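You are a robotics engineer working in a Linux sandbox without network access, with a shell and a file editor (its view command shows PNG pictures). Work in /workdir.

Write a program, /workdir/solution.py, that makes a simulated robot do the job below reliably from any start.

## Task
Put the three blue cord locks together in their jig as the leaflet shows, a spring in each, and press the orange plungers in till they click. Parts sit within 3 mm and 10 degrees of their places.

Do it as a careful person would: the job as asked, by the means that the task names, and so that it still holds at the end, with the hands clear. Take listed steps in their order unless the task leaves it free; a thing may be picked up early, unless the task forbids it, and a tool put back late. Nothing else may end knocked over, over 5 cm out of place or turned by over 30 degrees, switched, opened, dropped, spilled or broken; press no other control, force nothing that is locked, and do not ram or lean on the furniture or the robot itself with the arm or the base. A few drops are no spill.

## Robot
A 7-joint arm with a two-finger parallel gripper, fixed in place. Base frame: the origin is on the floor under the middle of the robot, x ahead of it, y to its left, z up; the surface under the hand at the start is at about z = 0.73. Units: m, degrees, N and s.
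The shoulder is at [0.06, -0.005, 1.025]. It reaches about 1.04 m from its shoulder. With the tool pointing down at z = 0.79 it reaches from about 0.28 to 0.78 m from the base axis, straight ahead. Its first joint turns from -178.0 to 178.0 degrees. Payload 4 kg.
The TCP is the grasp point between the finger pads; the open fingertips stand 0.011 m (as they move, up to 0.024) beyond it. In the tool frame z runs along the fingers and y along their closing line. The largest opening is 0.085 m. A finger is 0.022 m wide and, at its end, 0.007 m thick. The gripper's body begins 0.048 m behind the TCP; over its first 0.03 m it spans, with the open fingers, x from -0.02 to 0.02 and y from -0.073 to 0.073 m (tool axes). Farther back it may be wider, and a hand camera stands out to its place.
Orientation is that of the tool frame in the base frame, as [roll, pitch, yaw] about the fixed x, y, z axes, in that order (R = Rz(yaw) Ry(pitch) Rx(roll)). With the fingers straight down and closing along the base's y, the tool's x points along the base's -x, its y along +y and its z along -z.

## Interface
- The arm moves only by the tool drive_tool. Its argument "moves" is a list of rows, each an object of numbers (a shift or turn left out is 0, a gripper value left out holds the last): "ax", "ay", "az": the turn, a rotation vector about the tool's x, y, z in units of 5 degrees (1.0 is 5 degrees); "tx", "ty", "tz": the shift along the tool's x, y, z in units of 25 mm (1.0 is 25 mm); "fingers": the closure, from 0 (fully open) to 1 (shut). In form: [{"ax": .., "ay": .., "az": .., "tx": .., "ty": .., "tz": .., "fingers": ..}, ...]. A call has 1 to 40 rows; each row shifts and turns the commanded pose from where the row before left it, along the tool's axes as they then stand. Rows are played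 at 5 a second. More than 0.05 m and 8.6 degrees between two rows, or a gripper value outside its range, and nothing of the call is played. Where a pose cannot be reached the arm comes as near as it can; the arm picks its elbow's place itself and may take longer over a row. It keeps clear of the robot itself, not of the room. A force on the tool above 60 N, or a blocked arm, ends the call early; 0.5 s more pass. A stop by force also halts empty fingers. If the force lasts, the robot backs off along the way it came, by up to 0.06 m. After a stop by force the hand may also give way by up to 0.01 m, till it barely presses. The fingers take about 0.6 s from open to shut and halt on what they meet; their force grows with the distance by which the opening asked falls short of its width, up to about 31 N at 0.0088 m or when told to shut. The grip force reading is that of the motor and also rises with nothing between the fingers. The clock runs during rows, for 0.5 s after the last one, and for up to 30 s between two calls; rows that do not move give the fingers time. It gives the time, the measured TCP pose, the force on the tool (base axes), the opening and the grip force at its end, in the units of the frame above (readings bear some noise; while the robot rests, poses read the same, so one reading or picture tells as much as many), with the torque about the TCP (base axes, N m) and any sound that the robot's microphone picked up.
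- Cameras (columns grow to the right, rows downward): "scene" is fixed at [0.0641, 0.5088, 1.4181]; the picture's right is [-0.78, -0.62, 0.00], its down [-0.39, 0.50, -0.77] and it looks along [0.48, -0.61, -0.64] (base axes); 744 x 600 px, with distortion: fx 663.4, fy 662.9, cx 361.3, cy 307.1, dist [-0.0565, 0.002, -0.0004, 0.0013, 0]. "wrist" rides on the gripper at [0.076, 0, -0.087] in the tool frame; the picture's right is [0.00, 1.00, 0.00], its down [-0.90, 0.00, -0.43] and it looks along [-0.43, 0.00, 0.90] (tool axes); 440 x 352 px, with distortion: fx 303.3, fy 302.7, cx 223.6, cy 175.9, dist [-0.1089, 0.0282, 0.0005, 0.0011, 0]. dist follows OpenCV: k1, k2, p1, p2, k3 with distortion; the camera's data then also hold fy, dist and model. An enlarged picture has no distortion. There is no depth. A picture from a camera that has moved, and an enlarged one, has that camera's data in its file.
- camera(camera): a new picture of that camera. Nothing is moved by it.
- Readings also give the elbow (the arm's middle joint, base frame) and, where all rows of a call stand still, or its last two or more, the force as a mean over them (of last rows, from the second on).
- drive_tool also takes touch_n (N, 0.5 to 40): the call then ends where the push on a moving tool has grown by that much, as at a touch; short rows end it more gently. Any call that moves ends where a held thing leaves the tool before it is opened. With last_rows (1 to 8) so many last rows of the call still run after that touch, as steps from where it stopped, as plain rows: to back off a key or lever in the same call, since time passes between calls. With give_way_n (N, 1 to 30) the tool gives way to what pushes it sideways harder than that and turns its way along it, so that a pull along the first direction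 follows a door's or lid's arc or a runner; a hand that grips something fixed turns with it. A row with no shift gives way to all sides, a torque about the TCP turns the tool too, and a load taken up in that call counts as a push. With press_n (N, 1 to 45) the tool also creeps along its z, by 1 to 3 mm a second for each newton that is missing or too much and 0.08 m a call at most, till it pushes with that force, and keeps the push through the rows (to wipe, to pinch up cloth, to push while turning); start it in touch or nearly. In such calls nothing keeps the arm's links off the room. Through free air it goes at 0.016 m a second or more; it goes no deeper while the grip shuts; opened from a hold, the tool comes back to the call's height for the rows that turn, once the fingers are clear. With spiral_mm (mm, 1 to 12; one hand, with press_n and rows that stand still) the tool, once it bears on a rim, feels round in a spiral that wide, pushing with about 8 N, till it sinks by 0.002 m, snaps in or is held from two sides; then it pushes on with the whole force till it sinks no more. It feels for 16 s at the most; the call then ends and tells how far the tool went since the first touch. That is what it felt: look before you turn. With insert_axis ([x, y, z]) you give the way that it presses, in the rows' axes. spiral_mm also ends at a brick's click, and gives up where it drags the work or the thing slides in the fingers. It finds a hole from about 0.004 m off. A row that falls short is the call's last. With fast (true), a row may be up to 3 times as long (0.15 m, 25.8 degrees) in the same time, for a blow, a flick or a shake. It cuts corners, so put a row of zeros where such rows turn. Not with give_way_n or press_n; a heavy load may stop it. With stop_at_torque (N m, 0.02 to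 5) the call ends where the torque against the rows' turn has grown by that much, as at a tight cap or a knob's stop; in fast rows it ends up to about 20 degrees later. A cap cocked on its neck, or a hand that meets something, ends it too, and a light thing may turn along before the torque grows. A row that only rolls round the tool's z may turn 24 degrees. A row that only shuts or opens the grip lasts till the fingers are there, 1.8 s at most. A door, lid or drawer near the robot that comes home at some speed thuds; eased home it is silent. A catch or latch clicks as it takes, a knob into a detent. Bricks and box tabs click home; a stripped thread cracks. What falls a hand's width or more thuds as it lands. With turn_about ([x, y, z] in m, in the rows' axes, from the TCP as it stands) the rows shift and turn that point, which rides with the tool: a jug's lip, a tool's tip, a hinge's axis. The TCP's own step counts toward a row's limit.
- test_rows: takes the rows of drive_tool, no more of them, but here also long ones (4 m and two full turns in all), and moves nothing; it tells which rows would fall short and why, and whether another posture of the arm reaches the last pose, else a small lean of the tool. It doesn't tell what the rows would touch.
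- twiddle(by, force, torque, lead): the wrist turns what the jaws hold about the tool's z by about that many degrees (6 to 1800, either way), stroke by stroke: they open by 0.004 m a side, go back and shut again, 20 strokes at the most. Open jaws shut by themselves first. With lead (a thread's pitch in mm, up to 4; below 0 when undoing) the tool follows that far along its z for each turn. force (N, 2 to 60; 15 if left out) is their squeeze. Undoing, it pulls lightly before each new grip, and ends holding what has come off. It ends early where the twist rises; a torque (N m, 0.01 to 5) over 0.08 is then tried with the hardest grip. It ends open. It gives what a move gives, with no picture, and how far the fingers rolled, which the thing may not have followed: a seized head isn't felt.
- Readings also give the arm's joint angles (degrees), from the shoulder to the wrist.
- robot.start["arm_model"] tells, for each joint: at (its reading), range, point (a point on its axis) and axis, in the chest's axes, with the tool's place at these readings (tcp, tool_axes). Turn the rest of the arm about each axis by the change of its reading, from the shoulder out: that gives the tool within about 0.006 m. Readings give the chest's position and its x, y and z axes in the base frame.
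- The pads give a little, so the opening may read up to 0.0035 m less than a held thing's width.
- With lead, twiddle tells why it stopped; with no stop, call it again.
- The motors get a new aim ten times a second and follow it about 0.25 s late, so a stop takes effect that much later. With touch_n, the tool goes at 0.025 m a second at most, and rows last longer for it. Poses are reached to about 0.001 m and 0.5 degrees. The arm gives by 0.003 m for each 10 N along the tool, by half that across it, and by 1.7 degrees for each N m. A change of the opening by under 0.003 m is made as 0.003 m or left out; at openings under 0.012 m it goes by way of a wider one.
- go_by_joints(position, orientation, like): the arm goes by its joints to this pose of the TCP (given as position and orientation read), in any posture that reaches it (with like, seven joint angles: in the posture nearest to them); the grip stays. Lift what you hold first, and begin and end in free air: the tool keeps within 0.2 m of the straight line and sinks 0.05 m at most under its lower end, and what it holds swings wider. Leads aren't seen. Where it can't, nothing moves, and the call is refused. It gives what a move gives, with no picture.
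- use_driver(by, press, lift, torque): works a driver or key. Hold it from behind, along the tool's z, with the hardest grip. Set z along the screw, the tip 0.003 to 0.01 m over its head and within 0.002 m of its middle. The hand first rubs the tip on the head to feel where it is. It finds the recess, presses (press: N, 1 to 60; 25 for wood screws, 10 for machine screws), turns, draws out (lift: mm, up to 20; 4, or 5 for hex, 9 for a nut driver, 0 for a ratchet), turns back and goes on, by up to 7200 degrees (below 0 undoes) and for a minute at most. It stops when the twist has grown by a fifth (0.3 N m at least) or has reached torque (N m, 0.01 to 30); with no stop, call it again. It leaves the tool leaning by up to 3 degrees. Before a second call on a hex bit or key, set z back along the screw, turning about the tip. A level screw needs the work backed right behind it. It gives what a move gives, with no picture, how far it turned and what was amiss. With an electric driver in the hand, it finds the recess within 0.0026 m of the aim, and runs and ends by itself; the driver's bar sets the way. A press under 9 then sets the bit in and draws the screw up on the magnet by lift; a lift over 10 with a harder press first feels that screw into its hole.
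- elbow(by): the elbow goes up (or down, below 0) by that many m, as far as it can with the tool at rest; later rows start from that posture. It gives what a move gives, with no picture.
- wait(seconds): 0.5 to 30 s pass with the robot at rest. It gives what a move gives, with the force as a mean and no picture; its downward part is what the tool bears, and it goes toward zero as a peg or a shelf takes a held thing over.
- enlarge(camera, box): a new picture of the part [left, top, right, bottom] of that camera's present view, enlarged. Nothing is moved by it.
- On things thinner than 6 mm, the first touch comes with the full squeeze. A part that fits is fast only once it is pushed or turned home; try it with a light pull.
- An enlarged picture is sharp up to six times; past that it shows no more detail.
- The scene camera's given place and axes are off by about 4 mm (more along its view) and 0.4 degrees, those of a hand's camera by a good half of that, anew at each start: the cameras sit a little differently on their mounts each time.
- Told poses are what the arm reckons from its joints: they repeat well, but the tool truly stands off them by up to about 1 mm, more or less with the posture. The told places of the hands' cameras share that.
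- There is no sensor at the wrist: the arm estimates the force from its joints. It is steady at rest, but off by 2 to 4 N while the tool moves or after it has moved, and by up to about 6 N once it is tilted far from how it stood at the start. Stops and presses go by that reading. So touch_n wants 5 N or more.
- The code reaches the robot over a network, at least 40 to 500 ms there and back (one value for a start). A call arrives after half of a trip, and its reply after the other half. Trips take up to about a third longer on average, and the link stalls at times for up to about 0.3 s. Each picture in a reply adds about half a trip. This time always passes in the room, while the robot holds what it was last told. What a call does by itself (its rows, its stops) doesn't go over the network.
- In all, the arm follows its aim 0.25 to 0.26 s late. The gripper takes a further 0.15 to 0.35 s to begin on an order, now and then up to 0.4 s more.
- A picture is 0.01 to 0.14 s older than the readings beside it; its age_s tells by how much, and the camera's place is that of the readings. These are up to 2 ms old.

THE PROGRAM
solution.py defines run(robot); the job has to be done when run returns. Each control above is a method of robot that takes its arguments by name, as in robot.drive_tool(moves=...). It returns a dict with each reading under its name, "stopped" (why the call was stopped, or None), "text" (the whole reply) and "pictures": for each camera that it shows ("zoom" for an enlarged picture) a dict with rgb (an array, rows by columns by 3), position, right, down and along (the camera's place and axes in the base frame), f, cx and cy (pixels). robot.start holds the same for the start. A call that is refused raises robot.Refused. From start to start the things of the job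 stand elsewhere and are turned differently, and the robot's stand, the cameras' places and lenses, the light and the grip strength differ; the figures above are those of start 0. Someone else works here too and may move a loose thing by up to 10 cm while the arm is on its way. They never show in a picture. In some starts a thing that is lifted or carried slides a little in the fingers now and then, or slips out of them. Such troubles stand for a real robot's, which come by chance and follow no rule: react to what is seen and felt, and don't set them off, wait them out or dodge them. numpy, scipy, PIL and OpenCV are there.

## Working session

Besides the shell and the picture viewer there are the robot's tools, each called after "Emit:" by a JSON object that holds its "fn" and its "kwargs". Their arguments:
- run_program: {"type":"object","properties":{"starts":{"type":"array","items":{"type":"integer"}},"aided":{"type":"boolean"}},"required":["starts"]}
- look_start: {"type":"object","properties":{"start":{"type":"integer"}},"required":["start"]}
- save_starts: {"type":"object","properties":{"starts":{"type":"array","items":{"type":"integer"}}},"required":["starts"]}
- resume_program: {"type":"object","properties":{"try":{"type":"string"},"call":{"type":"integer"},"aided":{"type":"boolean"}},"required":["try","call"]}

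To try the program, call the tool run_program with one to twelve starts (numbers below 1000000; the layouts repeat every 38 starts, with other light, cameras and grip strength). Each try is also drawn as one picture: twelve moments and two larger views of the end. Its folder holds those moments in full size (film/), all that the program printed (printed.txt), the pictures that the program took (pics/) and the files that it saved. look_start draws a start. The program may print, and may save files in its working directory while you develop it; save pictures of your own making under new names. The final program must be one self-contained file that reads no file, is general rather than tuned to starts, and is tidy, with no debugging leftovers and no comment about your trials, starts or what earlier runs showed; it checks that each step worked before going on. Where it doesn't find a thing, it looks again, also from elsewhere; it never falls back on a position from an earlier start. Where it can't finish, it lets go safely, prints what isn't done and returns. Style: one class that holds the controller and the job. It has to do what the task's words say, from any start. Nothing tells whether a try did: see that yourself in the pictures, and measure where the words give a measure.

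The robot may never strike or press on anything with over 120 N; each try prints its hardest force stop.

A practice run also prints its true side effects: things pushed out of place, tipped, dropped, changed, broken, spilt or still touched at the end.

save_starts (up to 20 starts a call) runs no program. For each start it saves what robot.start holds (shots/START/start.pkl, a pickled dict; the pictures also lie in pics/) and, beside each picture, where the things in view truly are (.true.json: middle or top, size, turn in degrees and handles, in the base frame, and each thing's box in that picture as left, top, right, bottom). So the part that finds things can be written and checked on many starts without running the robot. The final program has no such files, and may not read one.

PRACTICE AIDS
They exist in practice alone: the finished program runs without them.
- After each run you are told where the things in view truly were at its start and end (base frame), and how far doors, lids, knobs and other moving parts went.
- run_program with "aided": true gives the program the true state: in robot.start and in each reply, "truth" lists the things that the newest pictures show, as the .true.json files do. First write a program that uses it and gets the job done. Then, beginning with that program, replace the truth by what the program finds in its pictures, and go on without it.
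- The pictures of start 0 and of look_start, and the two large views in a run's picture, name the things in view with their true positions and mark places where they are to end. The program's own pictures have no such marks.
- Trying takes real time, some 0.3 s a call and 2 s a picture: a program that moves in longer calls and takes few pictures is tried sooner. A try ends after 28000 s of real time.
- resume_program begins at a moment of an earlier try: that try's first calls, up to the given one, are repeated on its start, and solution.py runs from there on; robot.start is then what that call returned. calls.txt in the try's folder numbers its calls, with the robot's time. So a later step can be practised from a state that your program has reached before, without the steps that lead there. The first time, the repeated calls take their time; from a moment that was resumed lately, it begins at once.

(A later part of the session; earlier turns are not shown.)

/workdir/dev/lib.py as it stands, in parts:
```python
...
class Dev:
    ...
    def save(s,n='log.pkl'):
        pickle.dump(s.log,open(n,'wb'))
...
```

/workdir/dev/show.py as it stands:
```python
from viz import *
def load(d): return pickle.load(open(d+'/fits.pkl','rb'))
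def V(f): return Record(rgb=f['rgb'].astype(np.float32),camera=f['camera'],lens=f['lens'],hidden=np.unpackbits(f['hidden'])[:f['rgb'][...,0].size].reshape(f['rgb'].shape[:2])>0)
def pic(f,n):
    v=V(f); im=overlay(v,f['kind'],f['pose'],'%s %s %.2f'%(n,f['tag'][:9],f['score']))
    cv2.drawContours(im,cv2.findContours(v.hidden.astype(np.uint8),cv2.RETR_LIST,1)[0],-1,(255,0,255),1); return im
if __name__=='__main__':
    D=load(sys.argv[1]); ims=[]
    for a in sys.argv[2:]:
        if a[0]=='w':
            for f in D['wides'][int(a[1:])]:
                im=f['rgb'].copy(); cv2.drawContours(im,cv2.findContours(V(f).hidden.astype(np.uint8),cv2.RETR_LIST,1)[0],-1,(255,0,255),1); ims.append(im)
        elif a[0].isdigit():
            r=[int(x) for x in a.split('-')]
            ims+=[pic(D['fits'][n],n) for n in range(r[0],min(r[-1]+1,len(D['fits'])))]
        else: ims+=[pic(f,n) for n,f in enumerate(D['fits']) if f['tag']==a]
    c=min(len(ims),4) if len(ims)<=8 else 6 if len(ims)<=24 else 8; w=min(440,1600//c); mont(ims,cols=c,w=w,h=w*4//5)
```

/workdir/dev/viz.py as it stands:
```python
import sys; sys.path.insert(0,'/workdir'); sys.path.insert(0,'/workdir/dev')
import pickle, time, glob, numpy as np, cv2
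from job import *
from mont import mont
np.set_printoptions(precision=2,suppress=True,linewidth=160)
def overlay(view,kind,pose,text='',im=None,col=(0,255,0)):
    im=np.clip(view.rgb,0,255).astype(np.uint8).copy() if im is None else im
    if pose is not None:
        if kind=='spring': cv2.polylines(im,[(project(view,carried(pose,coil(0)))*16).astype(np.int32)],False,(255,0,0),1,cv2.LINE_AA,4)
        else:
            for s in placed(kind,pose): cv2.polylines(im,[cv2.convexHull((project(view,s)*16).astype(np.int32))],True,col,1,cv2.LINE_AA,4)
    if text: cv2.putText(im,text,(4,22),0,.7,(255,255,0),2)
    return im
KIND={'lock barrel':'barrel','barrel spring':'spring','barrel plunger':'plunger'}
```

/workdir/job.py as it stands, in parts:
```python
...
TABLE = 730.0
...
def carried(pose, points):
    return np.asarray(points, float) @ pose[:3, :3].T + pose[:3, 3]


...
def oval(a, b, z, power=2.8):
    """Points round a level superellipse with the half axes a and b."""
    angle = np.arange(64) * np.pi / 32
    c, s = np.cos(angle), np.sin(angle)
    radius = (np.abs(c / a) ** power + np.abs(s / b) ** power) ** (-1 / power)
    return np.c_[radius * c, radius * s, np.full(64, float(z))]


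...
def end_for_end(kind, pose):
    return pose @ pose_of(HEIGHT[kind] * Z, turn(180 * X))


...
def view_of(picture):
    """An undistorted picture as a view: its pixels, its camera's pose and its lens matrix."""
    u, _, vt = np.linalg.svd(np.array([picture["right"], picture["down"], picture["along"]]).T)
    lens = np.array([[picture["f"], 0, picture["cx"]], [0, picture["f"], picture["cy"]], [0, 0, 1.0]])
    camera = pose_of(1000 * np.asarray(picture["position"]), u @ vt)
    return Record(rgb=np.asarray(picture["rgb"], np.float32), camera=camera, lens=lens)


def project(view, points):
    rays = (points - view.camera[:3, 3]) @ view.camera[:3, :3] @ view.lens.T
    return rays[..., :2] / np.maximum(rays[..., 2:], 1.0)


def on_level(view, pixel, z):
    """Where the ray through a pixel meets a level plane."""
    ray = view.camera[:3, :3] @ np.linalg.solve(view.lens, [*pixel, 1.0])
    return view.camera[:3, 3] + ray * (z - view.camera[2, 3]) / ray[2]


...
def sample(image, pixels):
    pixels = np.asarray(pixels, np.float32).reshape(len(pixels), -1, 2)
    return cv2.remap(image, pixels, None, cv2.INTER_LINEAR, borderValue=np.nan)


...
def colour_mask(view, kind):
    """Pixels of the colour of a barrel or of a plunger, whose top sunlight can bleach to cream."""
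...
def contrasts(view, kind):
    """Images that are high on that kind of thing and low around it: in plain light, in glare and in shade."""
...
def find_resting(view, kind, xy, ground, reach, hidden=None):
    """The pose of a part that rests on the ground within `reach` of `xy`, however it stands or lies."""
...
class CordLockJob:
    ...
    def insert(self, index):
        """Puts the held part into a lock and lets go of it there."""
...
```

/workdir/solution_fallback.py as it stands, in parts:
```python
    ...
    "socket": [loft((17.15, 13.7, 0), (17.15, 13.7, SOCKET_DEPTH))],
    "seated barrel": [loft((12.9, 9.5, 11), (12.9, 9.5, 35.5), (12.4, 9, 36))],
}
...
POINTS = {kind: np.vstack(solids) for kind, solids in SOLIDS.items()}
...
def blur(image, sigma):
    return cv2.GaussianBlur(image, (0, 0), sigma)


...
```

```bash
cd /workdir && sed -n 750,830p solution.py; sed -n 1445,1712p solution.py
```

```text
# Where the pads take each part: a stretch of its axis, and how far the fingertips go down it.
GRIP_LINE = {"barrel": (8.0, 36.0), "spring": (0.0, 16.0), "plunger": (21.5, 30.5)}
GRIP_DEPTH = {"barrel": 12.0, "spring": 9.0, "plunger": 8.5}
PAD_MARKS = np.array([[0, 0, FINGERTIP], [15, 0, 0], [0, 15, 0]])  # points by which grasps are compared


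def lean_of(axis, yaw):
    """The tilt at which a hand with that yaw points straight down a part's axis."""
    return np.degrees(np.arctan2(-axis @ turn(yaw * Z)[:, 0], axis[2]))


def closings(kind, pose):
    """The yaws with which the hand can close on a part, as (yaw, the part's width, whether on its flats)."""
    if kind != "spring":
        lines = [(pose[:3, 1], 19, True), (pose[:3, 0], 26, False)]
    elif abs(pose[2, 2]) > 0.97:
        lines = [(turn(yaw * Z)[:, 0], 12, True) for yaw in range(0, 180, 15)]
    else:
        lines = [(unit(np.cross(Z, pose[:3, 2])), 12, True)]
    if abs(pose[2, 2]) < 0.25:
        lines.append((pose[:3, 2], HEIGHT[kind], False))
    return [(heading(line) + side, width, flats) for line, width, flats in lines if abs(line[2]) < 0.5
            for side in (-90, 90)]


def next_leans(kind, lean):
    """The leans at which a part may be put down again, each with what that costs."""
    if abs(lean) < 25:
        return [(0.0, 0.0)]
    flat = np.sign(lean) * (82.0 if kind == "plunger" else 90.0)
    if abs(lean) > 135:
        return [(flat, 0.0), (-flat, 0.0), (np.sign(lean) * 180.0, 8.0)]
    return [(0.0, 0.0), (flat, 8.0)] + [(np.sign(lean) * 10.0, 0.3)] * (kind == "spring")


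def grasps(kind, pose, heights, gap):
    """The ways to take a part with so much room beside each pad.

    A grasp is `direct` if the part can go from it into the jig; otherwise the part is to be put down
    with the lean `rest` and taken again.
    """
    ends = [pose, end_for_end(kind, pose)] if kind == "spring" else [pose]
    for part, (yaw, width, flats) in ((part, closing) for part in ends for closing in closings(kind, part)):
        hand = hand_points(width, width + 2 * gap)
        if width == HEIGHT[kind]:  # by its two ends, to be laid down elsewhere
            lean, rests = 90.0, [(90.0, 10.0)]
            line = middle(kind, part) + np.linspace(-4, 4, 29)[:, None] * Z
        else:
            lean = lean_of(part[:3, 2], yaw)
            rests = next_leans(kind, lean)
            line = carried(part, np.linspace(*GRIP_LINE[kind], 29)[:, None] * Z)
        if kind == "spring" and abs(lean) > 110:
            continue
        top = line[:, 2].max()
        centre = line[line[:, 2] > top - GRIP_DEPTH[kind]].mean(0)
        offsets = (0, -4, 4, -8, 8) if abs(lean) < 25 else range(-16, 17, 2)
        for tilt, offset in product(range(-45, 50, 5) if abs(lean) > 25 else range(-40, 50, 10), offsets):
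            axes = tool_axes(yaw, tilt)
            tip = np.array([*centre[:2], top - GRIP_DEPTH[kind]]) + offset * turn(yaw * Z)[:, 0]
            tool = pose_of(tip - FINGERTIP * axes[:, 2], axes)
            tool[2, 3] -= min(headroom(heights, tool, hand) - 1.2, 0)
            x, _, z = carried(np.linalg.inv(tool), line).T
            hold = np.clip(np.minimum(11 - np.abs(x), FINGERTIP - z) / 2.5, 0, 1).mean() * np.ptp(GRIP_LINE[kind])
            if hold < 1.5 or not reachable(tool, 4) or not reachable(shifted(tool, 45 * Z), 4):
                continue
            for rest, cost in rests:
                change = wrap(rest - lean)
                down = -tool_axes(yaw, tilt + change)[2]
                body = carried(np.linalg.inv(tool) @ part, POINTS[kind])
                if abs(tilt + change) > 55 or (hand @ down).max() > (body @ down).max() - 1:
                    continue
                direct = flats and tilt == 0 and abs(lean) < 5 and hold > 0.45 * GRIP_DEPTH[kind]
                cost += (5 * (not direct) + (not flats) + max(abs(tilt), abs(tilt + change)) / 40 + abs(offset) / 12
                         + 6 * max(0, 1 - hold / (0.85 * GRIP_DEPTH[kind])))
                yield Record(tool=tool, part=part, width=width, gap=gap, direct=direct, rest=rest, cost=cost)


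# ---------------------------------------------------------------------------------------------
# The job
# ---------------------------------------------------------------------------------------------

    def seat(self, kind, index):
        """The pose in which a part belongs in a lock."""
        pose = self.locks[index].get("barrel", socket_pose(self.jig, index))
        return pose_of([*pose[:2, 3], SEAT[kind]], turn(heading(pose[:3, 0]) * Z))

    def find_seated(self, kind, index):
        """The pose of a barrel or plunger in a lock, or None."""
        seat = self.seat(kind, index)
        view = self.zoom(carried(seat, 24 * Z), 56)
        fit = find_shape(view, "seated " + kind, [seat], 3, [1.5, 1.5, 0.4, 0.3, 0.3, 2], hidden=view.hidden)
        there = fit.score > SURE[kind] and np.linalg.norm(fit.pose[:3, 3] - seat[:3, 3]) < 4
        return fit.pose if there and (kind == "plunger" or mouth_first(view, fit.pose)) else None

    def find_spring(self, index):
        """The pose of the spring in a barrel, or None."""
        seat = self.seat("spring", index)
        # A lean along the barrel's wide side does no harm: the plunger sets the spring upright.
        poses = [pose for lean in range(-22, 23, 11) for pose in spun(tipped("spring", seat, lean * seat[:3, 1]), 60)]
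        fit = match_coil(self.zoom(carried(seat, 16 * Z), 26), poses, 2.5)[0]
        return fit.pose if fit.score > SURE["spring"] else None

    def find_lodged(self, kind, index):
        """The pose of a part that has lodged across a barrel's mouth or rests on its rim, or None."""
        seat = self.seat(kind, index)
        if kind != "spring":
            return self.examine(kind, np.array([*seat[:2, 3], RIM + HEIGHT[kind] / 2]), RIM, 14)
        mouth = shifted(seat, (RIM - 5 - seat[2, 3]) * Z)
        poses = [tipped("spring", shifted(mouth, 2.5 * (lean == 90) * Z), side * lean * turn(yaw * Z) @ seat[:3, 0])
                 for lean, yaw, side in product((30, 45, 65, 90), range(-50, 51, 25), (-1, 1))]
        poses += [shifted(mouth, seat[:3, :3] @ [x, y, 5]) for x, y in product((-7, 7), (-5, 5))]
        view = self.zoom(carried(mouth, 10 * Z), 42)
        rough = find_coil(view, poses, 6, []).pose
        fit = find_coil(view, [rough], 2, [4 * Z, 3 * unit(np.cross(Z, rough[:3, 2]))])
        return fit.pose if fit.score > SURE["spring"] + 0.03 else None

    def check_lock(self, kind, index):
        """Looks whether a part is in its place in a lock, and notes what it saw."""
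        if kind == "spring":
            self.set_opening(40)
            self.look_at(carried(self.seat(kind, index), 16 * Z), 180, [3, -6], self.jig_yaws())
            pose = self.find_spring(index)
        else:
            self.look_at(carried(self.seat(kind, index), 24 * Z), 185, [22, -20], self.jig_yaws())
            pose = self.find_seated(kind, index)
        lock = {other: self.locks[index][other] for other in KINDS[:KINDS.index(kind)]}
        self.locks[index] = lock if pose is None else {**self.locks[index], kind: pose}
        if pose is None and lock and (lodged := self.find_lodged(kind, index)) is not None:
            self.enter(kind, lodged)
        return pose is not None

    def tool_for(self, pose):
        """The tool's pose that has the held part at an upright pose, or turned by half a turn from it."""
        grip = self.held.grip
        if self.held.kind == "spring":
            across = unit(np.cross(grip[:3, 2], -Y))
            grip = pose_of(grip[:3, 3], np.c_[across, np.cross(grip[:3, 2], across), grip[:3, 2]])
        options = [pose @ pose_of(axes=turn(yaw * Z)) @ np.linalg.inv(grip) for yaw in (0, 180)]
        return min(options, key=lambda tool: self.turning_to(tool) + 1000 * (not reachable(tool)))

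    def grip_is_fit(self):
        """Whether enough of the held part stands out, straight enough, to go into the jig."""
        kind = self.held.kind
        hand = carried(np.linalg.inv(self.held.grip), hand_points(self.held.width, self.held.width))
        needed = {"barrel": SOCKET_DEPTH + 2, "spring": 3.5, "plunger": RIM - SEAT["plunger"] + 1}[kind]
        return hand[:, 2].min() > needed and -self.held.grip[2, 2] > np.cos(np.radians(25))

    def insert(self, index):
        """Puts the held part into a lock and lets go of it there."""
        kind = self.held.kind
        mouth = PLATE + SOCKET_DEPTH if kind == "barrel" else RIM
        seat = self.seat(kind, index)
        self.travel(within_reach(self.tool_for(shifted(seat, (mouth + 55 - seat[2, 3]) * Z))))
        if not self.measure_grip() or not self.grip_is_fit():
            raise RuntimeError(f"the {kind} sits badly in the fingers")
        if kind == "barrel":
            centre = find_socket(self.zoom(middle("socket", seat), 50), seat, 3)
        elif (barrel := self.find_seated("barrel", index)) is not None:
            centre = middle("barrel", barrel)
        else:
            centre = None
            self.last_seen.append(Record(kind="barrel", xy=seat[:2, 3]))
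        if centre is None:
            raise RuntimeError(f"the place for the {kind} is not as it should be")
        seat[:2, 3] = centre[:2]
        offsets = [(0, 0), (0, 0), (1.8, 0), (-1.8, 0), (0, 1.3), (0, -1.3), (3.5, 0), (-3.5, 0)]
        for offset in offsets[:2 if kind == "spring" else None]:
            aim = seat @ pose_of([*offset, 0])
            over = shifted(aim, (mouth + 5 - aim[2, 3]) * Z)
            if self.straight(self.tool_for(over), step=5, touch_n=9):
                break
            if not self.measure_grip() or not self.grip_is_fit():
                raise RuntimeError(f"the {kind} sits badly in the fingers")
            self.settle(self.tool_for(over), self.held.grip[:3, 3])
            snaps = self.snaps
            if self.lower_into(aim):
                if kind == "plunger" and self.snaps > snaps:
                    self.clicked.add(index)
                self.last_seen.append(Record(kind=kind, xy=seat[:2, 3]))
                self.release(10)
                return
        self.last_seen.append(Record(kind=kind, xy=seat[:2, 3]))
        raise RuntimeError(f"the {kind} does not go in")

    def lower_into(self, seat):
        """Lowers the held part till it is home, or a spring as far as the fingers can go; else draws it out."""
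        kind, goal = self.held.kind, self.tool_for(seat)
        if kind == "spring":
            fingers = carried(goal, hand_points(self.held.width, self.held.width))
            goal = shifted(goal, (RIM + 1.5 - fingers[:, 2].min()) * Z)
        start = self.tool
        for push in (6, 9):
            self.straight(shifted(goal, (0 if kind == "spring" else -2) * Z), step=2, touch_n=push)
            if self.tool[2, 3] < goal[2, 3] + (1 if kind == "spring" else 2.5 if push == 6 else 6):
                return True
        self.straight(start, step=4)
        return False

    def press(self, index):
        """Pushes a plunger down with the shut fingertips till it clicks."""
        if not self.check_lock("plunger", index):
            raise RuntimeError("a plunger is not in its barrel")
        goal = self.upright_hand(carried(self.locks[index]["plunger"], HEIGHT["plunger"] * Z))
        self.set_opening(0)
        self.travel(within_reach(shifted(goal, 14 * Z)))
        self.settle(shifted(goal, 6 * Z), within=0.5)
        unloaded, snaps = self.force[2], self.snaps
        self.straight(shifted(goal, -4 * Z), step=1.5, touch_n=8)
        for _ in range(25):
            if self.snaps > snaps or self.force[2] - unloaded > 32:
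                break
            self.play([{"tz": 1.5 / 25}])
        if self.snaps > snaps:
            self.clicked.add(index)
        self.rise(30)

    # ----- The order of the work -----

    def begin(self):
        self.take_stock(self.find_jig(), 8)

    def in_the_way(self, part):
        along, across, _ = carried(np.linalg.inv(self.jig), middle(part.kind, part.pose))
        return abs(along) < 90 and abs(across) < (30 if part.kind == "spring" else 38)

    def choose(self, kind):
        """The part to handle next and its grasp: one that is on the jig, one of that kind, or one beside such."""
        wanted = [part for part in self.parts if part.kind == kind]
        beside = [part for part in self.parts if part.kind != kind
                  and any(np.linalg.norm(part.pose[:2, 3] - other.pose[:2, 3]) < 70 for other in wanted)]
        for group in ([part for part in self.parts if self.in_the_way(part)], wanted, beside):
            plans = []
            for part in sorted(group, key=lambda part: np.linalg.norm(part.pose[:2, 3] - self.jig[:2, 3])):
                grasp = self.plan_grasp(part)
                if grasp and grasp.cost < 22:
                    plans.append((part, grasp))
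                    if grasp.cost < 3:
                        break
            if plans:
                return min(plans, key=lambda plan: plan[1].cost)
        return None

    def follow_up(self, gone):
        """Finds a part again that was let go or lost: in the lock that it was over, or else around there."""
        index = self.nearest_lock(gone.xy)
        lock, over_it = self.locks[index], np.linalg.norm(gone.xy - socket_pose(self.jig, index)[:2, 3]) < 27
        if over_it and len(lock) >= KINDS.index(gone.kind):
            if self.check_lock(gone.kind, index) and gone.kind not in lock:
                return
        if self.missing(gone.kind) > 0:
            self.search_near(gone)

    def look_again(self, kind):
        """Looks for the parts of a kind in the locks and then all over the table."""
        self.tries[kind] += 1
        self.duds, self.parts, self.losses = [], [], []
        for index, lock in enumerate(self.locks):
            if len(lock) == KINDS.index(kind):
                self.check_lock(kind, index)
        self.set_opening(FULL_OPENING)
        self.take_stock(self.survey((0, -40, 30)[self.tries[kind] % 3]), 10 * self.tries[kind])

    def advance(self, kind, index):
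        """One step toward having a part of that kind in a lock."""
        if kind == "spring" and self.missing(kind) > 0 and self.check_lock(kind, index):
            return  # a lost spring has fallen into this barrel
        choice = self.choose(kind)
        if choice is None:
            self.make_room(kind)
            return
        grasp = self.pick(*choice)
        if self.held.kind == kind and grasp.direct:
            self.insert(index)
        else:
            self.put_down(grasp.rest)

    def make_room(self, kind):
        """Drags a part that can't be grasped into the open, or else looks for one that can."""
        for part in self.parts:
            if part.kind == kind and (plan := self.plan_drag(part)):
                self.drag(part, *plan)
                return
        self.look_again(kind)

    def next_action(self):
        """The next thing to do, or None where all is done or has been tried too often."""
        if self.jig is None:
            self.tries["jig"] += 1
            return self.begin if self.tries["jig"] <= 2 else None
        if self.last_seen:
            return partial(self.follow_up, self.last_seen.pop())
        for kind, index in product(KINDS, range(3)):
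            if len(self.locks[index]) == KINDS.index(kind) and self.tries[kind, index] < 14 and self.tries[kind] < 4:
                self.tries[kind, index] += 1
                return partial(self.advance, kind, index)
        for index, lock in enumerate(self.locks):
            if "plunger" in lock and index not in self.clicked and self.tries["press", index] < 3:
                self.tries["press", index] += 1
                return partial(self.press, index)
        return None

    def attempt(self, action):
        """Runs an action; tells whether it went through."""
        try:
            action()
        except (RuntimeError, ValueError, cv2.error, self.robot.Refused) as trouble:
            print("Setback:", trouble)
            return False
        return True

    def free_hand(self):
        """Lifts the hand clear and puts down what it holds."""
        if headroom(self.travel_heights(), self.tool, self.moving_points()) < 0:
            self.rise(30)
        if self.held:
            lean = lean_of(self.held_pose()[:3, 2], yaw_and_tilt(self.tool)[0])
            self.put_down(0.0 if abs(lean) < 45 else lean)

    def let_go(self):
        """Lowers the held part from where it is till it touches, and leaves it there."""
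        lowest = carried(self.tool, self.moving_points())[:, 2].min()
        self.straight(shifted(self.tool, (TABLE - lowest) * Z), step=5, touch_n=6)
        self.last_seen.append(Record(kind=self.held.kind, xy=self.held_pose()[:2, 3]))
        self.release(14)

    def recover(self):
        if not any(self.attempt(self.free_hand) for _ in range(3)) and self.held:
            self.attempt(self.let_go)

    def run(self):
        while action := self.next_action():
            if not self.attempt(action):
                self.recover()
        self.attempt(partial(self.rise, max(RIM + 130 - self.tool[2, 3], 0)))
        self.report()

    def report(self):
        for index, lock in enumerate(self.locks):
            lacking = [kind for kind in KINDS if kind not in lock]
            if lacking:
                print(f"Not done: lock {index + 1} lacks its {', '.join(lacking)}.")
            elif index not in self.clicked:
                print(f"Not done: lock {index + 1} was pressed but not heard to click.")
        if len(self.clicked) == 3:
            print("All three cord locks are together.")


def run(robot):
    CordLockJob(robot).run()
```

```bash
cd /workdir && sed -n 162,312p solution.py; sed -n 966,1003p solution.py; cat dev/lib.py | head -60; cat runs/035_start412/pics/112_zoom.json; cat dev/build.sh; cat dev/t21.py | head -60
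```

```text
# The least score of a fit that counts as having seen the thing.
SURE = {"barrel": 0.58, "spring": 0.67, "plunger": 0.52, "socket": 0.6}


def view_of(picture):
    """An undistorted picture as a view: its pixels, its camera's pose and its lens matrix."""
    u, _, vt = np.linalg.svd(np.array([picture["right"], picture["down"], picture["along"]]).T)
    lens = np.array([[picture["f"], 0, picture["cx"]], [0, picture["f"], picture["cy"]], [0, 0, 1.0]])
    camera = pose_of(1000 * np.asarray(picture["position"]), u @ vt)
    return Record(rgb=np.asarray(picture["rgb"], np.float32), camera=camera, lens=lens)


def project(view, points):
    rays = (points - view.camera[:3, 3]) @ view.camera[:3, :3] @ view.lens.T
    return rays[..., :2] / np.maximum(rays[..., 2:], 1.0)


def on_level(view, pixel, z):
    """Where the ray through a pixel meets a level plane."""
    ray = view.camera[:3, :3] @ np.linalg.solve(view.lens, [*pixel, 1.0])
    return view.camera[:3, 3] + ray * (z - view.camera[2, 3]) / ray[2]


def scale_at(view, point):
    """Pixels per mm."""
    return view.lens[0, 0] / ((point - view.camera[:3, 3]) @ view.camera[:3, 2])


def rescaled(view, point, scale):
    """The view resampled to so many pixels per mm at a point."""
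    factor = scale / scale_at(view, point)
    rgb = cv2.resize(view.rgb, None, fx=factor, fy=factor,
                     interpolation=cv2.INTER_AREA if factor < 1 else cv2.INTER_CUBIC)
    resize = np.array([[factor, 0, (factor - 1) / 2], [0, factor, (factor - 1) / 2], [0, 0, 1]])
    return Record(rgb=rgb, camera=view.camera, lens=resize @ view.lens)


def from_above(view, image, z):
    """An image of the view laid on the level z of the map; NaN where it doesn't reach."""
    plane = np.c_[X, Y, np.array([*MAP_CORNER, z]) - view.camera[:3, 3]]
    return cv2.warpPerspective(image.astype(np.float32), view.lens @ view.camera[:3, :3].T @ plane, MAP_SHAPE[::-1],
                               flags=cv2.INTER_LINEAR | cv2.WARP_INVERSE_MAP, borderValue=np.nan)


def sample(image, pixels):
    pixels = np.asarray(pixels, np.float32).reshape(len(pixels), -1, 2)
    return cv2.remap(image, pixels, None, cv2.INTER_LINEAR, borderValue=np.nan)


def blur(image, sigma):
    return cv2.GaussianBlur(image, (0, 0), sigma)


def gradient(image):
    return np.dstack([cv2.Sobel(image, cv2.CV_32F, 1, 0), cv2.Sobel(image, cv2.CV_32F, 0, 1)])


def disc(radius):
    return cv2.getStructuringElement(cv2.MORPH_ELLIPSE, (2 * int(radius) + 1,) * 2)


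def grown(mask, radius):
    return cv2.dilate(mask.astype(np.uint8), disc(radius)) > 0


def filled(shape, outlines):
    """Mask of the convex hulls of some sets of pixels."""
    mask = np.zeros(shape[:2], np.uint8)
    for pixels in outlines:
        cv2.fillConvexPoly(mask, cv2.convexHull(np.round(8 * pixels).astype(np.int32)), 1, shift=3)
    return mask > 0


def silhouette(view, solids):
    return filled(view.rgb.shape, [project(view, points) for points in solids])


def placed(kind, pose):
    return [carried(pose, points) for points in SOLIDS[kind]]


def peaks(score, radius, least):
    """Local maxima as (value, column, row), the highest first."""
    highest = cv2.dilate(score, np.ones((2 * radius + 1,) * 2, np.uint8))
    rows, columns = np.nonzero((score >= highest) & (score > least))
    return sorted(zip(score[rows, columns], columns, rows), reverse=True)


def tints(view):
    """Log ratios of red and of green to blue, with the light's own cast taken off."""
    logs = np.log(blur(view.rgb, 0.8) + 10)
    ratios = logs[..., :2] - logs[..., 2:]
    plain = (np.abs(ratios) < 0.4).all(-1) & (view.rgb.max(-1) < 250)
    return np.moveaxis(ratios - (np.median(ratios[plain], axis=0) if plain.any() else 0), -1, 0)


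def colour_mask(view, kind):
    """Pixels of the colour of a barrel or of a plunger, whose top sunlight can bleach to cream."""
    if kind == "socket":
        return view.rgb.mean(2) < np.percentile(view.rgb, 25)
    red, green = tints(view)
    if kind.endswith("barrel"):
        return (red < -0.3) & (green < -0.15)
    orange = (red > 0.85) & (green > 0.2 * red) & (green < 0.75 * red)
    return orange | (view.rgb[..., 0] > 243) & (view.rgb[..., 2] < 205) & (red > 0.1)


def contrasts(view, kind):
    """Images that are high on that kind of thing and low around it: in plain light, in glare and in shade."""
    weights = {"barrel": [-0.5, -0.5, 1], "plunger": [1, 0, -0.75], "socket": [-0.33, -0.33, -0.33]}
    images = [view.rgb @ np.float32(weights[kind.split()[-1]])]
    if kind.endswith("plunger"):
        red, green, blue = cv2.split(view.rgb)
        images += [1.5 * np.maximum(green, 225), 30 * np.log((red + 15) / (blue + 15))]
    return [blur(image, 1.0) for image in images]


def outline(view, kind, pose, hidden):
    """Points along a thing's visible outline (in its own frame), with their normals in the picture."""
    points, normals = [], []
    solids = [project(view, solid) for solid in placed(kind, pose)]
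    for i, (solid, pixels) in enumerate(zip(SOLIDS[kind], solids)):
        a = cv2.convexHull(pixels.astype(np.float32), returnPoints=False).ravel()
        b = np.roll(a, -1)
        edges = pixels[b] - pixels[a]
        lengths = np.linalg.norm(edges, axis=1) + 1e-9
        ends = np.cumsum(lengths)
        along = (np.arange(120) + 0.5) / 120 * ends[-1]
        k = np.searchsorted(ends, along)
        t = ((ends[k] - along) / lengths[k])[:, None]
        spots = pixels[a[k]] * t + pixels[b[k]] * (1 - t)
        normal = edges[k][:, ::-1] * [1, -1] / lengths[k, None]
        normal *= np.sign(((spots - pixels.mean(0)) * normal).sum(1))[:, None]
        covered = hidden | filled(hidden.shape, solids[:i] + solids[i + 1:])
        free = sample(covered.astype(np.float32), spots + 2 * normal)[:, 0] == 0
        points.append((solid[a[k]] * t + solid[b[k]] * (1 - t))[free])
        normals.append(normal[free])
    return np.vstack(points), np.vstack(normals)


def edge_offsets(images, pixels, normals, reach):
    """How far out along each normal one of the images falls most steeply, and how steeply."""
    steps = np.arange(-reach - 1.5, reach + 1.6, 0.5)
    profiles = np.array([sample(image, pixels[:, None] + steps[:, None] * normals[:, None]) for image in images])
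    fall = np.nan_to_num(profiles[..., :-2] - profiles[..., 2:]).max(0)
    best = fall[:, 1:-1].argmax(1) + 1
    before, top, after = (fall[np.arange(len(fall)), best + i] for i in (-1, 0, 1))
    fine = np.clip((before - after) / 2 / np.minimum(before - 2 * top + after, -1e-6), -1, 1)
    return steps[best + 1] + fine / 2, top


            like=[float(angle), 20.0, 0.0, 85.0, 0.0, 75.0, float(roll)]))

    # ----- Looking -----

    def enlarge(self, window):
        """A view of part of the wrist camera's picture, with what the hand hides in it."""
        view = view_of(self.robot.enlarge(camera="wrist", box=[int(edge) for edge in window])["pictures"]["zoom"])
        view.told, view.camera = view.camera, view.camera @ self.mount
        half = self.width / 2
        fingers = [carried(self.tool, box(*spans)) for spans in finger_boxes(half, half)]
        held = placed(self.held.kind, self.held_pose()) if self.held else []
        scale = scale_at(view, self.tool[:3, 3])
        view.fingers = grown(silhouette(view, fingers), 0.5 * scale)
        view.hidden = grown(silhouette(view, fingers + held), 1.5 * scale)
        return view

    def camera_pose(self):
        return self.tool @ self.told_camera @ self.mount

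    def pixel_of(self, point):
        """Where a point is in the wrist camera's own picture, and the pixels per mm there."""
        x, y, z = carried(np.linalg.inv(self.camera_pose()), point)
        ray, (k1, k2) = np.array([x, y]) / max(z, 1), self.optics["dist"][:2]
        stretch = 1 + k1 * (ray @ ray) + k2 * (ray @ ray) ** 2
        return self.optics["f"] * stretch * ray + [self.optics["cx"], self.optics["cy"]], self.optics["f"] / max(z, 1)

    def zoom(self, point, size):
        """A close view, `size` high, of a point."""
        pixel, scale = self.pixel_of(point)
        whole = np.array(self.optics["rgb"].shape[1::-1])
        span = whole * np.clip(size * scale / whole[1], 0.125, 1)
        corner = np.clip(pixel - span / 2, 0, whole - span)
        return self.enlarge([*corner, *(corner + span)])

    def wide_view(self, window=(0, 0, 440, 352)):
        view = self.enlarge(window)
        self.hide_known(view)
        return view
import numpy as np, pickle, os
from scipy.spatial.transform import Rotation as Rot
np.set_printoptions(precision=4,suppress=True,linewidth=160)
def tool(yaw, tilt=0.):
    """yaw: heading of the tool x axis (camera side); tilt about tool y"""
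    return (Rot.from_euler('z',yaw,degrees=True)*Rot.from_euler('x',180,degrees=True)*Rot.from_euler('y',tilt,degrees=True)).as_matrix()
class Dev:
    def __init__(s,robot):
        s.r=robot; s.take(robot.start); s.f=0.; s.log=[]
    def take(s,r):
        if 'position' in r:
            s.last=r; s.p=np.array(r['position']); s.R=Rot.from_euler('xyz',r['orientation'],degrees=True).as_matrix()
        return r
    def rows(s,p,R,step=0.045,ang=8.,p0=None,R0=None):
        p0=s.p if p0 is None else p0; R0=s.R if R0 is None else R0
        rv=Rot.from_matrix(R0.T@R).as_rotvec(degrees=True)
        n=max(1,int(np.ceil(np.linalg.norm(p-p0)/step)),int(np.ceil(np.linalg.norm(rv)/ang)))
        out=[];Rc=R0
        for i in range(n):
            t=Rc.T@(p-p0)/n/0.025; a=rv/n/5
            out.append(dict(tx=t[0],ty=t[1],tz=t[2],ax=a[0],ay=a[1],az=a[2]))
            Rc=Rc@Rot.from_rotvec(rv/n,degrees=True).as_matrix()
        return [{k:float(v) for k,v in o.items()} for o in out]
    def go(s,p,R=None,step=0.045,quiet=False,fingers=None,**kw):
        p=np.array(p,float); R=s.R if R is None else R
        rows=s.rows(p,R,step)
        if fingers is not None: rows[0]['fingers']=fingers
        for i in range(0,len(rows),40):
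            r=s.take(s.r.drive_tool(moves=rows[i:i+40],**kw))
        if not quiet: print('go',p,'err mm',(s.p-p)*1000,'deg',Rot.from_matrix(R.T@s.R).as_rotvec(degrees=True),r['stopped'],r['joint angles'],'F',r['contact_force'],'w',r['width'],r['grip_force'],'t',r['time'],s.extra(r))
        return r
    def extra(s,r):
        known=('time','position','orientation','contact_force','wrist_torque','width','grip_force','joint angles','elbow','joints allow','chest')
        return [l for l in r['text'].split('\n') if not l.startswith(known)]
    def grip(s,f,n=1):
        r=s.take(s.r.drive_tool(moves=[{'fingers':f}]*n)); print('grip',f,r['width'],r['grip_force'],r['contact_force'],r['time'],s.extra(r)); return r
    def cam(s,name):
        if name=='scene': return s.r.start['pictures']['scene']
        c=s.r.start['pictures']['wrist']; R0=Rot.from_euler('xyz',s.r.start['orientation'],degrees=True).as_matrix()
        M=s.R@R0.T
        return dict(c,position=s.p+M@(c['position']-s.r.start['position']),right=M@c['right'],down=M@c['down'],along=M@c['along'])
    def zoom(s,name,P,size,tag=''):
        c=s.cam(name); d=np.array(P)-c['position']; z=d@c['along']; x=d@c['right']/z; y=d@c['down']/z
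        k=c['dist']; r2=x*x+y*y; g=1+k[0]*r2+k[1]*r2*r2
        u=c['cx']+c['f']*x*g; v=c['cy']+c['fy']*y*g; h=c['f']*size/2/z
        H,W=c['rgb'].shape[:2]
        box=[int(max(0,u-h*1.25)),int(max(0,v-h)),int(min(W,u+h*1.25)),int(min(H,v+h))]
        r=s.r.enlarge(camera=name,box=box); pic=r['pictures']['zoom']
        s.log.append(dict(tag=tag,pic=pic,p=s.p,R=s.R,P=np.array(P),box=box,cam=name,width=s.last['width'],truth=r.get('truth')))
        return pic
    def full(s,name,tag=''):
        r=s.r.camera(camera=name); pic=r['pictures'][name]
        s.log.append(dict(tag=tag,pic=pic,p=s.p,R=s.R,cam=name,width=s.last['width'],truth=r.get('truth')))
        return pic
    def save(s,n='log.pkl'):
        pickle.dump(s.log,open(n,'wb'))
def bp(c,u,v,z):
    x=(u-c['cx'])/c['f']; y=(v-c['cy'])/c.get('fy',c['f'])
    d=np.array(c['along'])+x*np.array(c['right'])+y*np.array(c['down'])
    return np.array(c['position'])+d*(z-c['position'][2])/d[2]
{"position": [0.5872, 0.2452, 0.9301], "right": [0.9714, 0.2376, -0.0015], "down": [0.215, -0.8764, 0.4309], "along": [0.1011, -0.4189, -0.9024], "f": 920.7, "cx": 229.8, "cy": 218.4, "age_s": 0.029}#!/bin/sh
cd /workdir; cat src/*.py > job.py
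import sys,glob; sys.path.insert(0,'/workdir/dev')
from show import *
import pickle,os
if not os.path.exists('/tmp/lying.pkl'):
    L=[]
    for d in sorted(glob.glob('runs/02[0-9]*')):
        try: D=load(d)
        except Exception: continue
        for n,f in enumerate(D['fits']):
            if f['kind']=='barrel' and f['fn']=='find_resting' and f['score']>.6 and f['pose'][2,2]<.7:
                f['name']=d[5:]+'#%d'%n; L.append(f)
    pickle.dump(L,open('/tmp/lying.pkl','wb'))
L=pickle.load(open('/tmp/lying.pkl','rb'))
def terms(view,pose):
    blue = contrasts(view, "barrel")[0]
    def level(points):
        return np.median(np.nan_to_num(sample(blue, project(view, carried(pose, points)))))
    sight=unit(view.camera[:3,3]-middle('barrel',pose))@pose[:3,:3]
    end=36*(sight[2]>0)
    ratio=level(oval(5,3,end))/max(level(oval(11.2,7.9,end)),1)
    inner=np.nan_to_num(sample(blue, project(view, carried(pose, loft((8,5,end),(6,3.7,end),(3,2,end))))))
    spread=np.subtract(*np.percentile(inner,[90,10]))/max(level(oval(11.2,7.9,end)),1)
    hole = oval(2.5, 2.5, 0)[:, [0, 2, 1]] + 9.3*Y*np.sign(sight[1])
    a,b=level(hole+26*Z),level(hole+10*Z)
    return sight,ratio,spread,(b-a)/max(a,b,1)
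R=[(f,)+terms(V(f),f['pose']) for f in L]
if __name__=='__main__':
    import matplotlib; matplotlib.use('Agg'); import matplotlib.pyplot as plt
    fig,ax=plt.subplots(1,3,figsize=(16,5))
    S=np.array([r[1] for r in R]); ra,sp,h=np.array([r[2:] for r in R]).T
    ax[0].scatter(abs(S[:,1]),h,s=8); ax[0].set_title('hole vs facing')
    c=np.where(abs(S[:,1])>.5,np.where(S[:,2]>0,'b','r'),'g')
    ax[1].scatter(abs(S[:,2]),ra,c=c,s=8); ax[1].set_ylim(0,1.6); ax[1].set_title('ratio; blue mouth, red foot, green no hole')
    ax[2].scatter(abs(S[:,2]),sp,c=c,s=8); ax[2].set_ylim(0,1.6)
    plt.savefig('/tmp/m.png',dpi=90); print(len(R))
```

```bash
cd /workdir && cat dev/show.py; cat > /tmp/a.py <<'E'
import sys,json; sys.path.insert(0,'/workdir')
from job import *
from PIL import Image
def V(run,n):
    j=json.load(open(f'runs/{run}/pics/{n:03d}_zoom.json')); j['rgb']=np.array(Image.open(f'runs/{run}/pics/{n:03d}_zoom.png').convert('RGB'))
    return view_of(j)
ims=[]
for n in (110,112,116,118,121,123,177,179,246,248):
    v=V('035_start412',n)
    m=colour_mask(v,'barrel'); r,c=np.nonzero(m)
    xy=on_level(v,(np.median(c),np.median(r)),748)
    f=find_resting(v,'barrel',xy,TABLE,14,np.zeros(m.shape,bool))
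    p=f.pose
    up=p if p[2,2]>0 else end_for_end('barrel',p)
    blue=contrasts(v,'barrel')[0]
    lv=lambda im,pts: np.median(np.nan_to_num(sample(im,project(v,carried(up,pts)))))
    print(n,round(f.score,2),p[:3,3].round(1),p[2,2].round(2),'blue in/rim',lv(blue,oval(5,3,36)),lv(blue,oval(11.5,8.2,36)),'grey',lv(v.rgb.mean(2),oval(5,3,36)),lv(v.rgb.mean(2),oval(11.5,8.2,36)))
    im=v.rgb.astype(np.uint8).copy()
    for pts,col in ((oval(5,3,36),(255,0,0)),(oval(11.5,8.2,36),(255,255,0))):
        for q in project(v,carried(up,pts)): cv2.circle(im,tuple(int(x) for x in q),1,col,-1)
    ims.append(im)
Image.fromarray(np.vstack([np.hstack([i[:352,60:380] for i in ims[:5]]),np.hstack([i[:352,60:380] for i in ims[5:]])])).save('/tmp/m.png')
E
python3 /tmp/a.py
```

```text
from viz import *
def load(d): return pickle.load(open(d+'/fits.pkl','rb'))
def V(f): return Record(rgb=f['rgb'].astype(np.float32),camera=f['camera'],lens=f['lens'],hidden=np.unpackbits(f['hidden'])[:f['rgb'][...,0].size].reshape(f['rgb'].shape[:2])>0)
def pic(f,n):
    v=V(f); im=overlay(v,f['kind'],f['pose'],'%s %s %.2f'%(n,f['tag'][:9],f['score']))
    cv2.drawContours(im,cv2.findContours(v.hidden.astype(np.uint8),cv2.RETR_LIST,1)[0],-1,(255,0,255),1); return im
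if __name__=='__main__':
    D=load(sys.argv[1]); ims=[]
    for a in sys.argv[2:]:
        if a[0]=='w':
            for f in D['wides'][int(a[1:])]:
                im=f['rgb'].copy(); cv2.drawContours(im,cv2.findContours(V(f).hidden.astype(np.uint8),cv2.RETR_LIST,1)[0],-1,(255,0,255),1); ims.append(im)
        elif a[0].isdigit():
            r=[int(x) for x in a.split('-')]
            ims+=[pic(D['fits'][n],n) for n in range(r[0],min(r[-1]+1,len(D['fits'])))]
        else: ims+=[pic(f,n) for n,f in enumerate(D['fits']) if f['tag']==a]
    c=min(len(ims),4) if len(ims)<=8 else 6 if len(ims)<=24 else 8; w=min(440,1600//c); mont(ims,cols=c,w=w,h=w*4//5)
110 0.89 [603.5 168.4 730. ] 1.0 blue in/rim 33.056496 77.16823 grey 17.426105 168.67676
112 0.85 [603.9 168.9 766. ] -1.0 blue in/rim 33.518913 41.752106 grey 16.908203 205.90884
116 0.89 [603.5 168.6 730. ] 1.0 blue in/rim 34.247284 77.79866 grey 18.602213 175.59343
118 0.87 [603.8 168.7 729.9] 1.0 blue in/rim 35.145996 52.618435 grey 17.838703 205.8711
121 0.89 [603.9 168.4 730. ] 1.0 blue in/rim 34.01577 78.60453 grey 17.684895 167.12727
123 0.86 [603.6 169.1 765.9] -1.0 blue in/rim 31.605312 38.712074 grey 15.572917 196.55453
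177 0.76 [617.2  58.4 730. ] 1.0 blue in/rim 48.716003 70.649796 grey 209.72641 180.84065
179 0.71 [618.   58.7 729.9] 1.0 blue in/rim 41.0894 63.469723 grey 213.06201 172.15202
246 0.88 [617.1  59.2 730. ] 1.0 blue in/rim 35.189568 53.729446 grey 17.78125 199.7269
248 0.85 [617.6  59.5 766. ] -1.0 blue in/rim 35.60201 44.62088 grey 17.693035 215.40039
```

View /tmp/m.png

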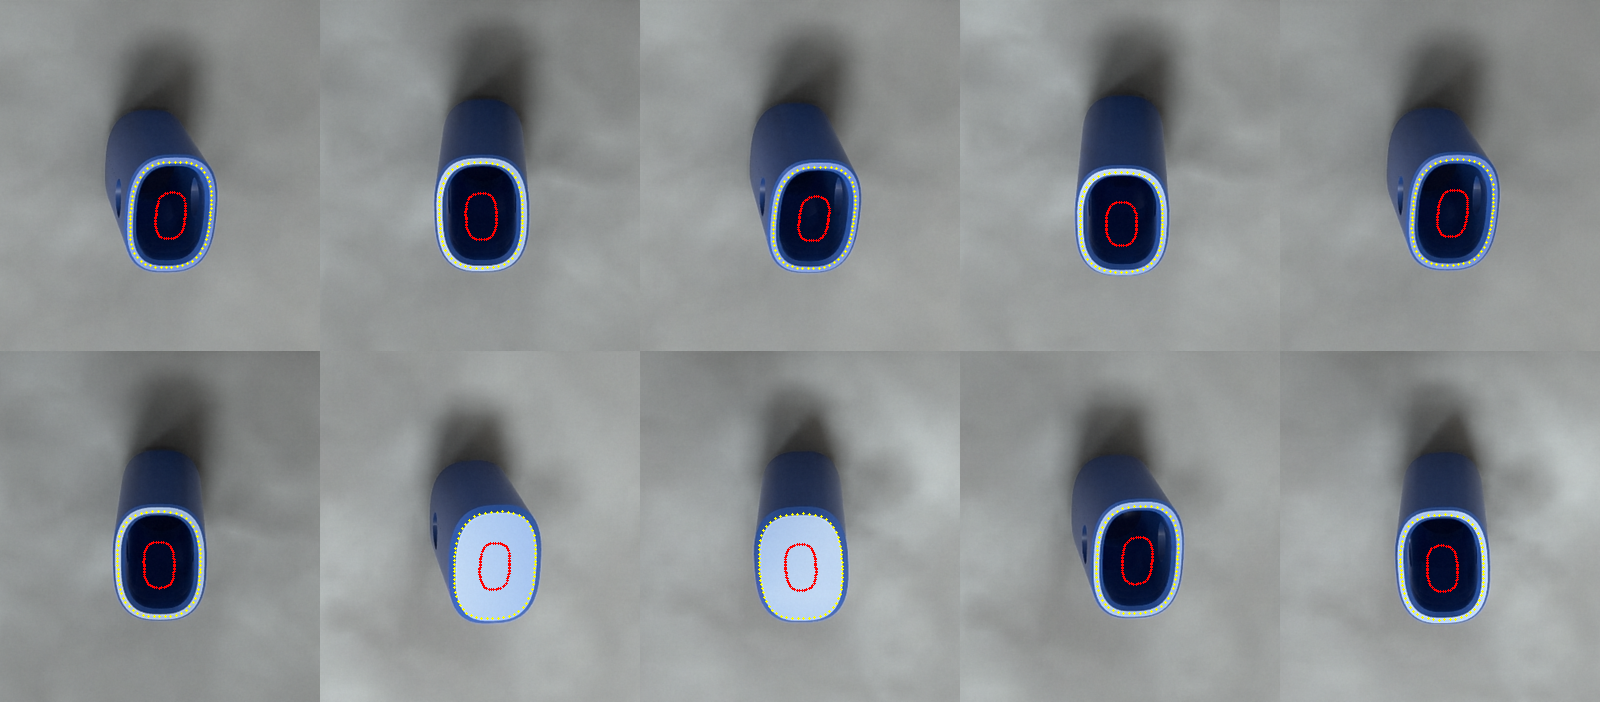

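```bash
cd /workdir && ls runs/*/fits.pkl | wc -l; cat dev/wrap.py | head -80; nproc; cat > dev/t22.py <<'E'
import sys,glob; sys.path.insert(0,'/workdir/dev')
from show import *
import pickle,os
L=[]
for d in sorted(glob.glob('runs/0*')):
    try: D=load(d)
    except Exception: continue
    for n,f in enumerate(D['fits']):
        if f['kind'].endswith('barrel') and f['score']>.58:
            f['name']=d[5:]+'#%d'%n; L.append(f)
from collections import Counter
print(Counter((f['kind'],f['fn'],f['tag']) for f in L))
pickle.dump(L,open('/tmp/barrels.pkl','wb'))
E
python3 dev/t22.py
```

```text
129
"""dev wrapper: logs calls and draws fits"""
import sys, os, time, pickle, traceback
sys.path.insert(0,'/workdir'); sys.path.insert(0,'/workdir/dev')
import numpy as np, cv2
import job
from job import *
from viz import overlay
np.set_printoptions(precision=1,suppress=True,linewidth=200)
LOG=[]; FITS=[]; DEPTH=[0]; CUR=[None]; TAG=['']
def log(*a): LOG.append(' '.join(str(x) for x in a))
def pstr(p):
    return '%s ax%s h%.0f'%(p[:3,3],np.round(p[:3,2],2).tolist(),heading(p[:3,0]))
def hook(name,getkind):
    f=getattr(job,name)
    def g(view,*a,**k):
        DEPTH[0]+=1
        try: r=f(view,*a,**k)
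        finally: DEPTH[0]-=1
        if DEPTH[0]==0:
            fit=r[0] if isinstance(r,list) else r; kind=getkind(a); n=len(FITS)
            FITS.append(dict(fn=name,tag=TAG[0],kind=kind,args=a if name!='match_coil' else a,kw=k,rgb=view.rgb.astype(np.uint8),camera=view.camera,lens=view.lens,hidden=np.packbits(view.hidden),pose=fit.pose.copy(),score=fit.score,tool=CUR[0].tool))
            FITS[-1]['args']=[x for x in a if not(isinstance(x,np.ndarray) and x.dtype==bool)]; FITS[-1]['kw']={q:v for q,v in k.items() if q!='hidden'}
            log('    #%d %s %s %.2f %s'%(n,TAG[0],kind,fit.score,pstr(fit.pose)))
        return r
    setattr(job,name,g)
for n in('find_resting','find_shape','fit_outline'): hook(n,lambda a:a[0])
for n in('find_coil','match_coil'): hook(n,lambda a:'spring')
class Dev(CordLockJob):
    wides=[]
    def take_readings(s,r):
        super().take_readings(r); CUR[0]=s; s.reply=r
        known=('time','position','orientation','contact_force','wrist_torque','width','grip_force','joint angles','elbow','joints allow','chest','mean force')
        ex=[l for l in r['text'].split('\n') if not l.startswith(known)]
        if ex or r['stopped']: log('      t%.0f'%r['time'],s.tool[:3,3],'F',s.force,'w%.1f'%s.width,r['stopped'],str(ex)[:200])
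    def ranked(s,spots):
        r=super().ranked(spots); log('    wide%d'%(len(s.wides)-1),[(x.kind[0],*x.xy.astype(int).tolist(),round(float(x.strength),2)) for x in r[:12]]); return r
_rt=job.read_table
def _read_table(views,jig):
    Dev.wides.append([dict(rgb=v.rgb.astype(np.uint8),camera=v.camera,lens=v.lens,hidden=np.packbits(v.hidden)) for v in views]); return _rt(views,jig)
job.read_table=_read_table
def trace(name,after=None):
    f=getattr(Dev,name)
    def g(s,*a,**k):
        old=TAG[0]; TAG[0]=name
        if after is None: log('t%.0f'%s.reply['time'],name,*[x.kind+str(middle(x.kind,x.pose) if hasattr(x,'pose') else x.xy) if hasattr(x,'kind') else x for x in a if isinstance(x,(int,float,str)) or hasattr(x,'kind')])
        try: r=f(s,*a,**k)
        except Exception as e:
            if not getattr(e,'seen',0): log('  !!',name,repr(e)[:200],s.tool[:3,3],s.joints); e.seen=1
            raise
        finally: TAG[0]=old
        if after: log('  ',name,after(s,r,*a))
        return r
    setattr(Dev,name,g)
for n in 'survey scan_jig search_near pick put_down insert check_lock press recover check_spot look_again unfold drag let_go'.split(): trace(n)
trace('calibrate',lambda s,r,*a:(r,s.jig is not None and pstr(s.jig),s.mount[:3,3],np.round(Rotation.from_matrix(s.mount[:3,:3]).as_rotvec(degrees=True),2).tolist(),'leaflet',pstr(s.leaflet)))
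trace('plan_grasp',lambda s,r,p:r and '%s %s yaw/tilt %s w %d gap %d direct %s rest %d cost %.1f'%(p.kind,carried(r.tool,24*Z),np.array(yaw_and_tilt(r.tool)),r.width,r.gap,r.direct,r.rest,r.cost))
trace('measure_grip',lambda s,r:(r,pstr(s.held.grip),'w%.1f'%s.width))
trace('lower_into',lambda s,r,seat:(r,'foot-seat',s.held_pose()[:3,3]-seat[:3,3],'F',s.force))
def main(robot,cls=Dev):
    t0=time.time(); j=cls(robot)
    try: j.run()
    except Exception: log(traceback.format_exc()); print(traceback.format_exc()[-700:])
    log('end t%.0f real %.0f cpu %.0f'%(j.reply['time'],time.time()-t0,time.process_time())); print(LOG[-1])
    open('log.txt','w').write('\n'.join(LOG)+'\n')
    pickle.dump(dict(fits=FITS,wides=j.wides,jig=j.jig,leaflet=j.leaflet),open('fits.pkl','wb'))
2bash:  9961 Killed                     python3 dev/t22.py
```

```bash
cd /workdir && cat > dev/t22.py <<'E'
import sys,glob; sys.path.insert(0,'/workdir/dev')
from show import *
import pickle,os
L=[]
for d in sorted(glob.glob('runs/0*')):
    try: D=load(d)
    except Exception: continue
    for n,f in enumerate(D['fits']):
        if f['kind'].endswith('barrel') and f['score']>.58 and f['fn'] in('find_resting','find_shape') and f['tag']!='measure_grip':
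            v=V(f); p=f['pose']
            if f['fn']=='find_shape' and f['kind']=='barrel': continue
            px=project(v,carried(p,POINTS['barrel'])); lo=np.maximum(px.min(0).astype(int)-8,0); hi=px.max(0).astype(int)+8
            rgb=f['rgb'][lo[1]:hi[1],lo[0]:hi[0]].copy()
            if min(rgb.shape[:2])<10: continue
            lens=f['lens'].copy(); lens[:2,2]-=lo
            L.append(dict(name=d[5:]+'#%d'%n,kind=f['kind'],tag=f['tag'],score=f['score'],pose=p,rgb=rgb,camera=f['camera'],lens=lens))
    del D
from collections import Counter
print(Counter((f['kind'],f['tag'],int(round(f['pose'][2,2]))) for f in L))
pickle.dump(L,open('/tmp/barrels.pkl','wb'))
E
python3 dev/t22.py; ls -la /tmp/barrels.pkl
cat > dev/t23.py <<'E'
import sys,glob; sys.path.insert(0,'/workdir/dev')
from show import *
L=pickle.load(open('/tmp/barrels.pkl','rb'))
def W(f): return Record(rgb=f['rgb'].astype(np.float32),camera=f['camera'],lens=f['lens'])
U=[f for f in L if abs(f['pose'][2,2])>.7]
for f in U:
    v=W(f); p=f['pose']; up=p if p[2,2]>0 else end_for_end('barrel',p)
    lv=lambda im,pts: np.median(np.nan_to_num(sample(im,project(v,carried(up,pts)))))
    b=contrasts(v,'barrel')[0]; B=blur(v.rgb[...,2],1.0)
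    f['old']=lv(b,oval(5,3,36))/max(lv(b,oval(11.5,8.2,36)),1); f['new']=lv(B,oval(5,3,36))/max(lv(B,oval(11.5,8.2,36)),1)
if __name__=='__main__':
    import matplotlib; matplotlib.use('Agg'); import matplotlib.pyplot as plt
    fig,ax=plt.subplots(1,2,figsize=(14,6))
    for a,k in zip(ax,('barrel','seated barrel')):
        S=[f for f in U if f['kind']==k]
        a.scatter([f['old'] for f in S],[f['new'] for f in S],s=6,c=['r' if f['tag']=='insert' else 'b' for f in S]); a.set_title(k+' %d'%len(S)); a.set_xlabel('old'); a.set_ylabel('new'); a.set_xlim(0,1.6); a.set_ylim(0,1.6); a.grid()
    plt.savefig('/tmp/m.png',dpi=90)
E
python3 dev/t23.py
```

```text
Counter({('barrel', 'pick', 1): 1007, ('seated barrel', 'insert', 1): 715, ('barrel', 'check_spot', 1): 422, ('seated barrel', 'check_lock', 1): 372, ('barrel', 'pick', 0): 278, ('barrel', 'check_spot', 0): 97, ('barrel', 'pick', -1): 27, ('barrel', 'check_spot', -1): 1})
-rw-r--r-- 1 agent agent 237089912 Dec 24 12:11 /tmp/barrels.pklTraceback (most recent call last):
  File "/workdir/dev/t23.py", line 12, in <module>
    import matplotlib; matplotlib.use('Agg'); import matplotlib.pyplot as plt
    ^^^^^^^^^^^^^^^^^
ModuleNotFoundError: No module named 'matplotlib'
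```

View /tmp/m.png

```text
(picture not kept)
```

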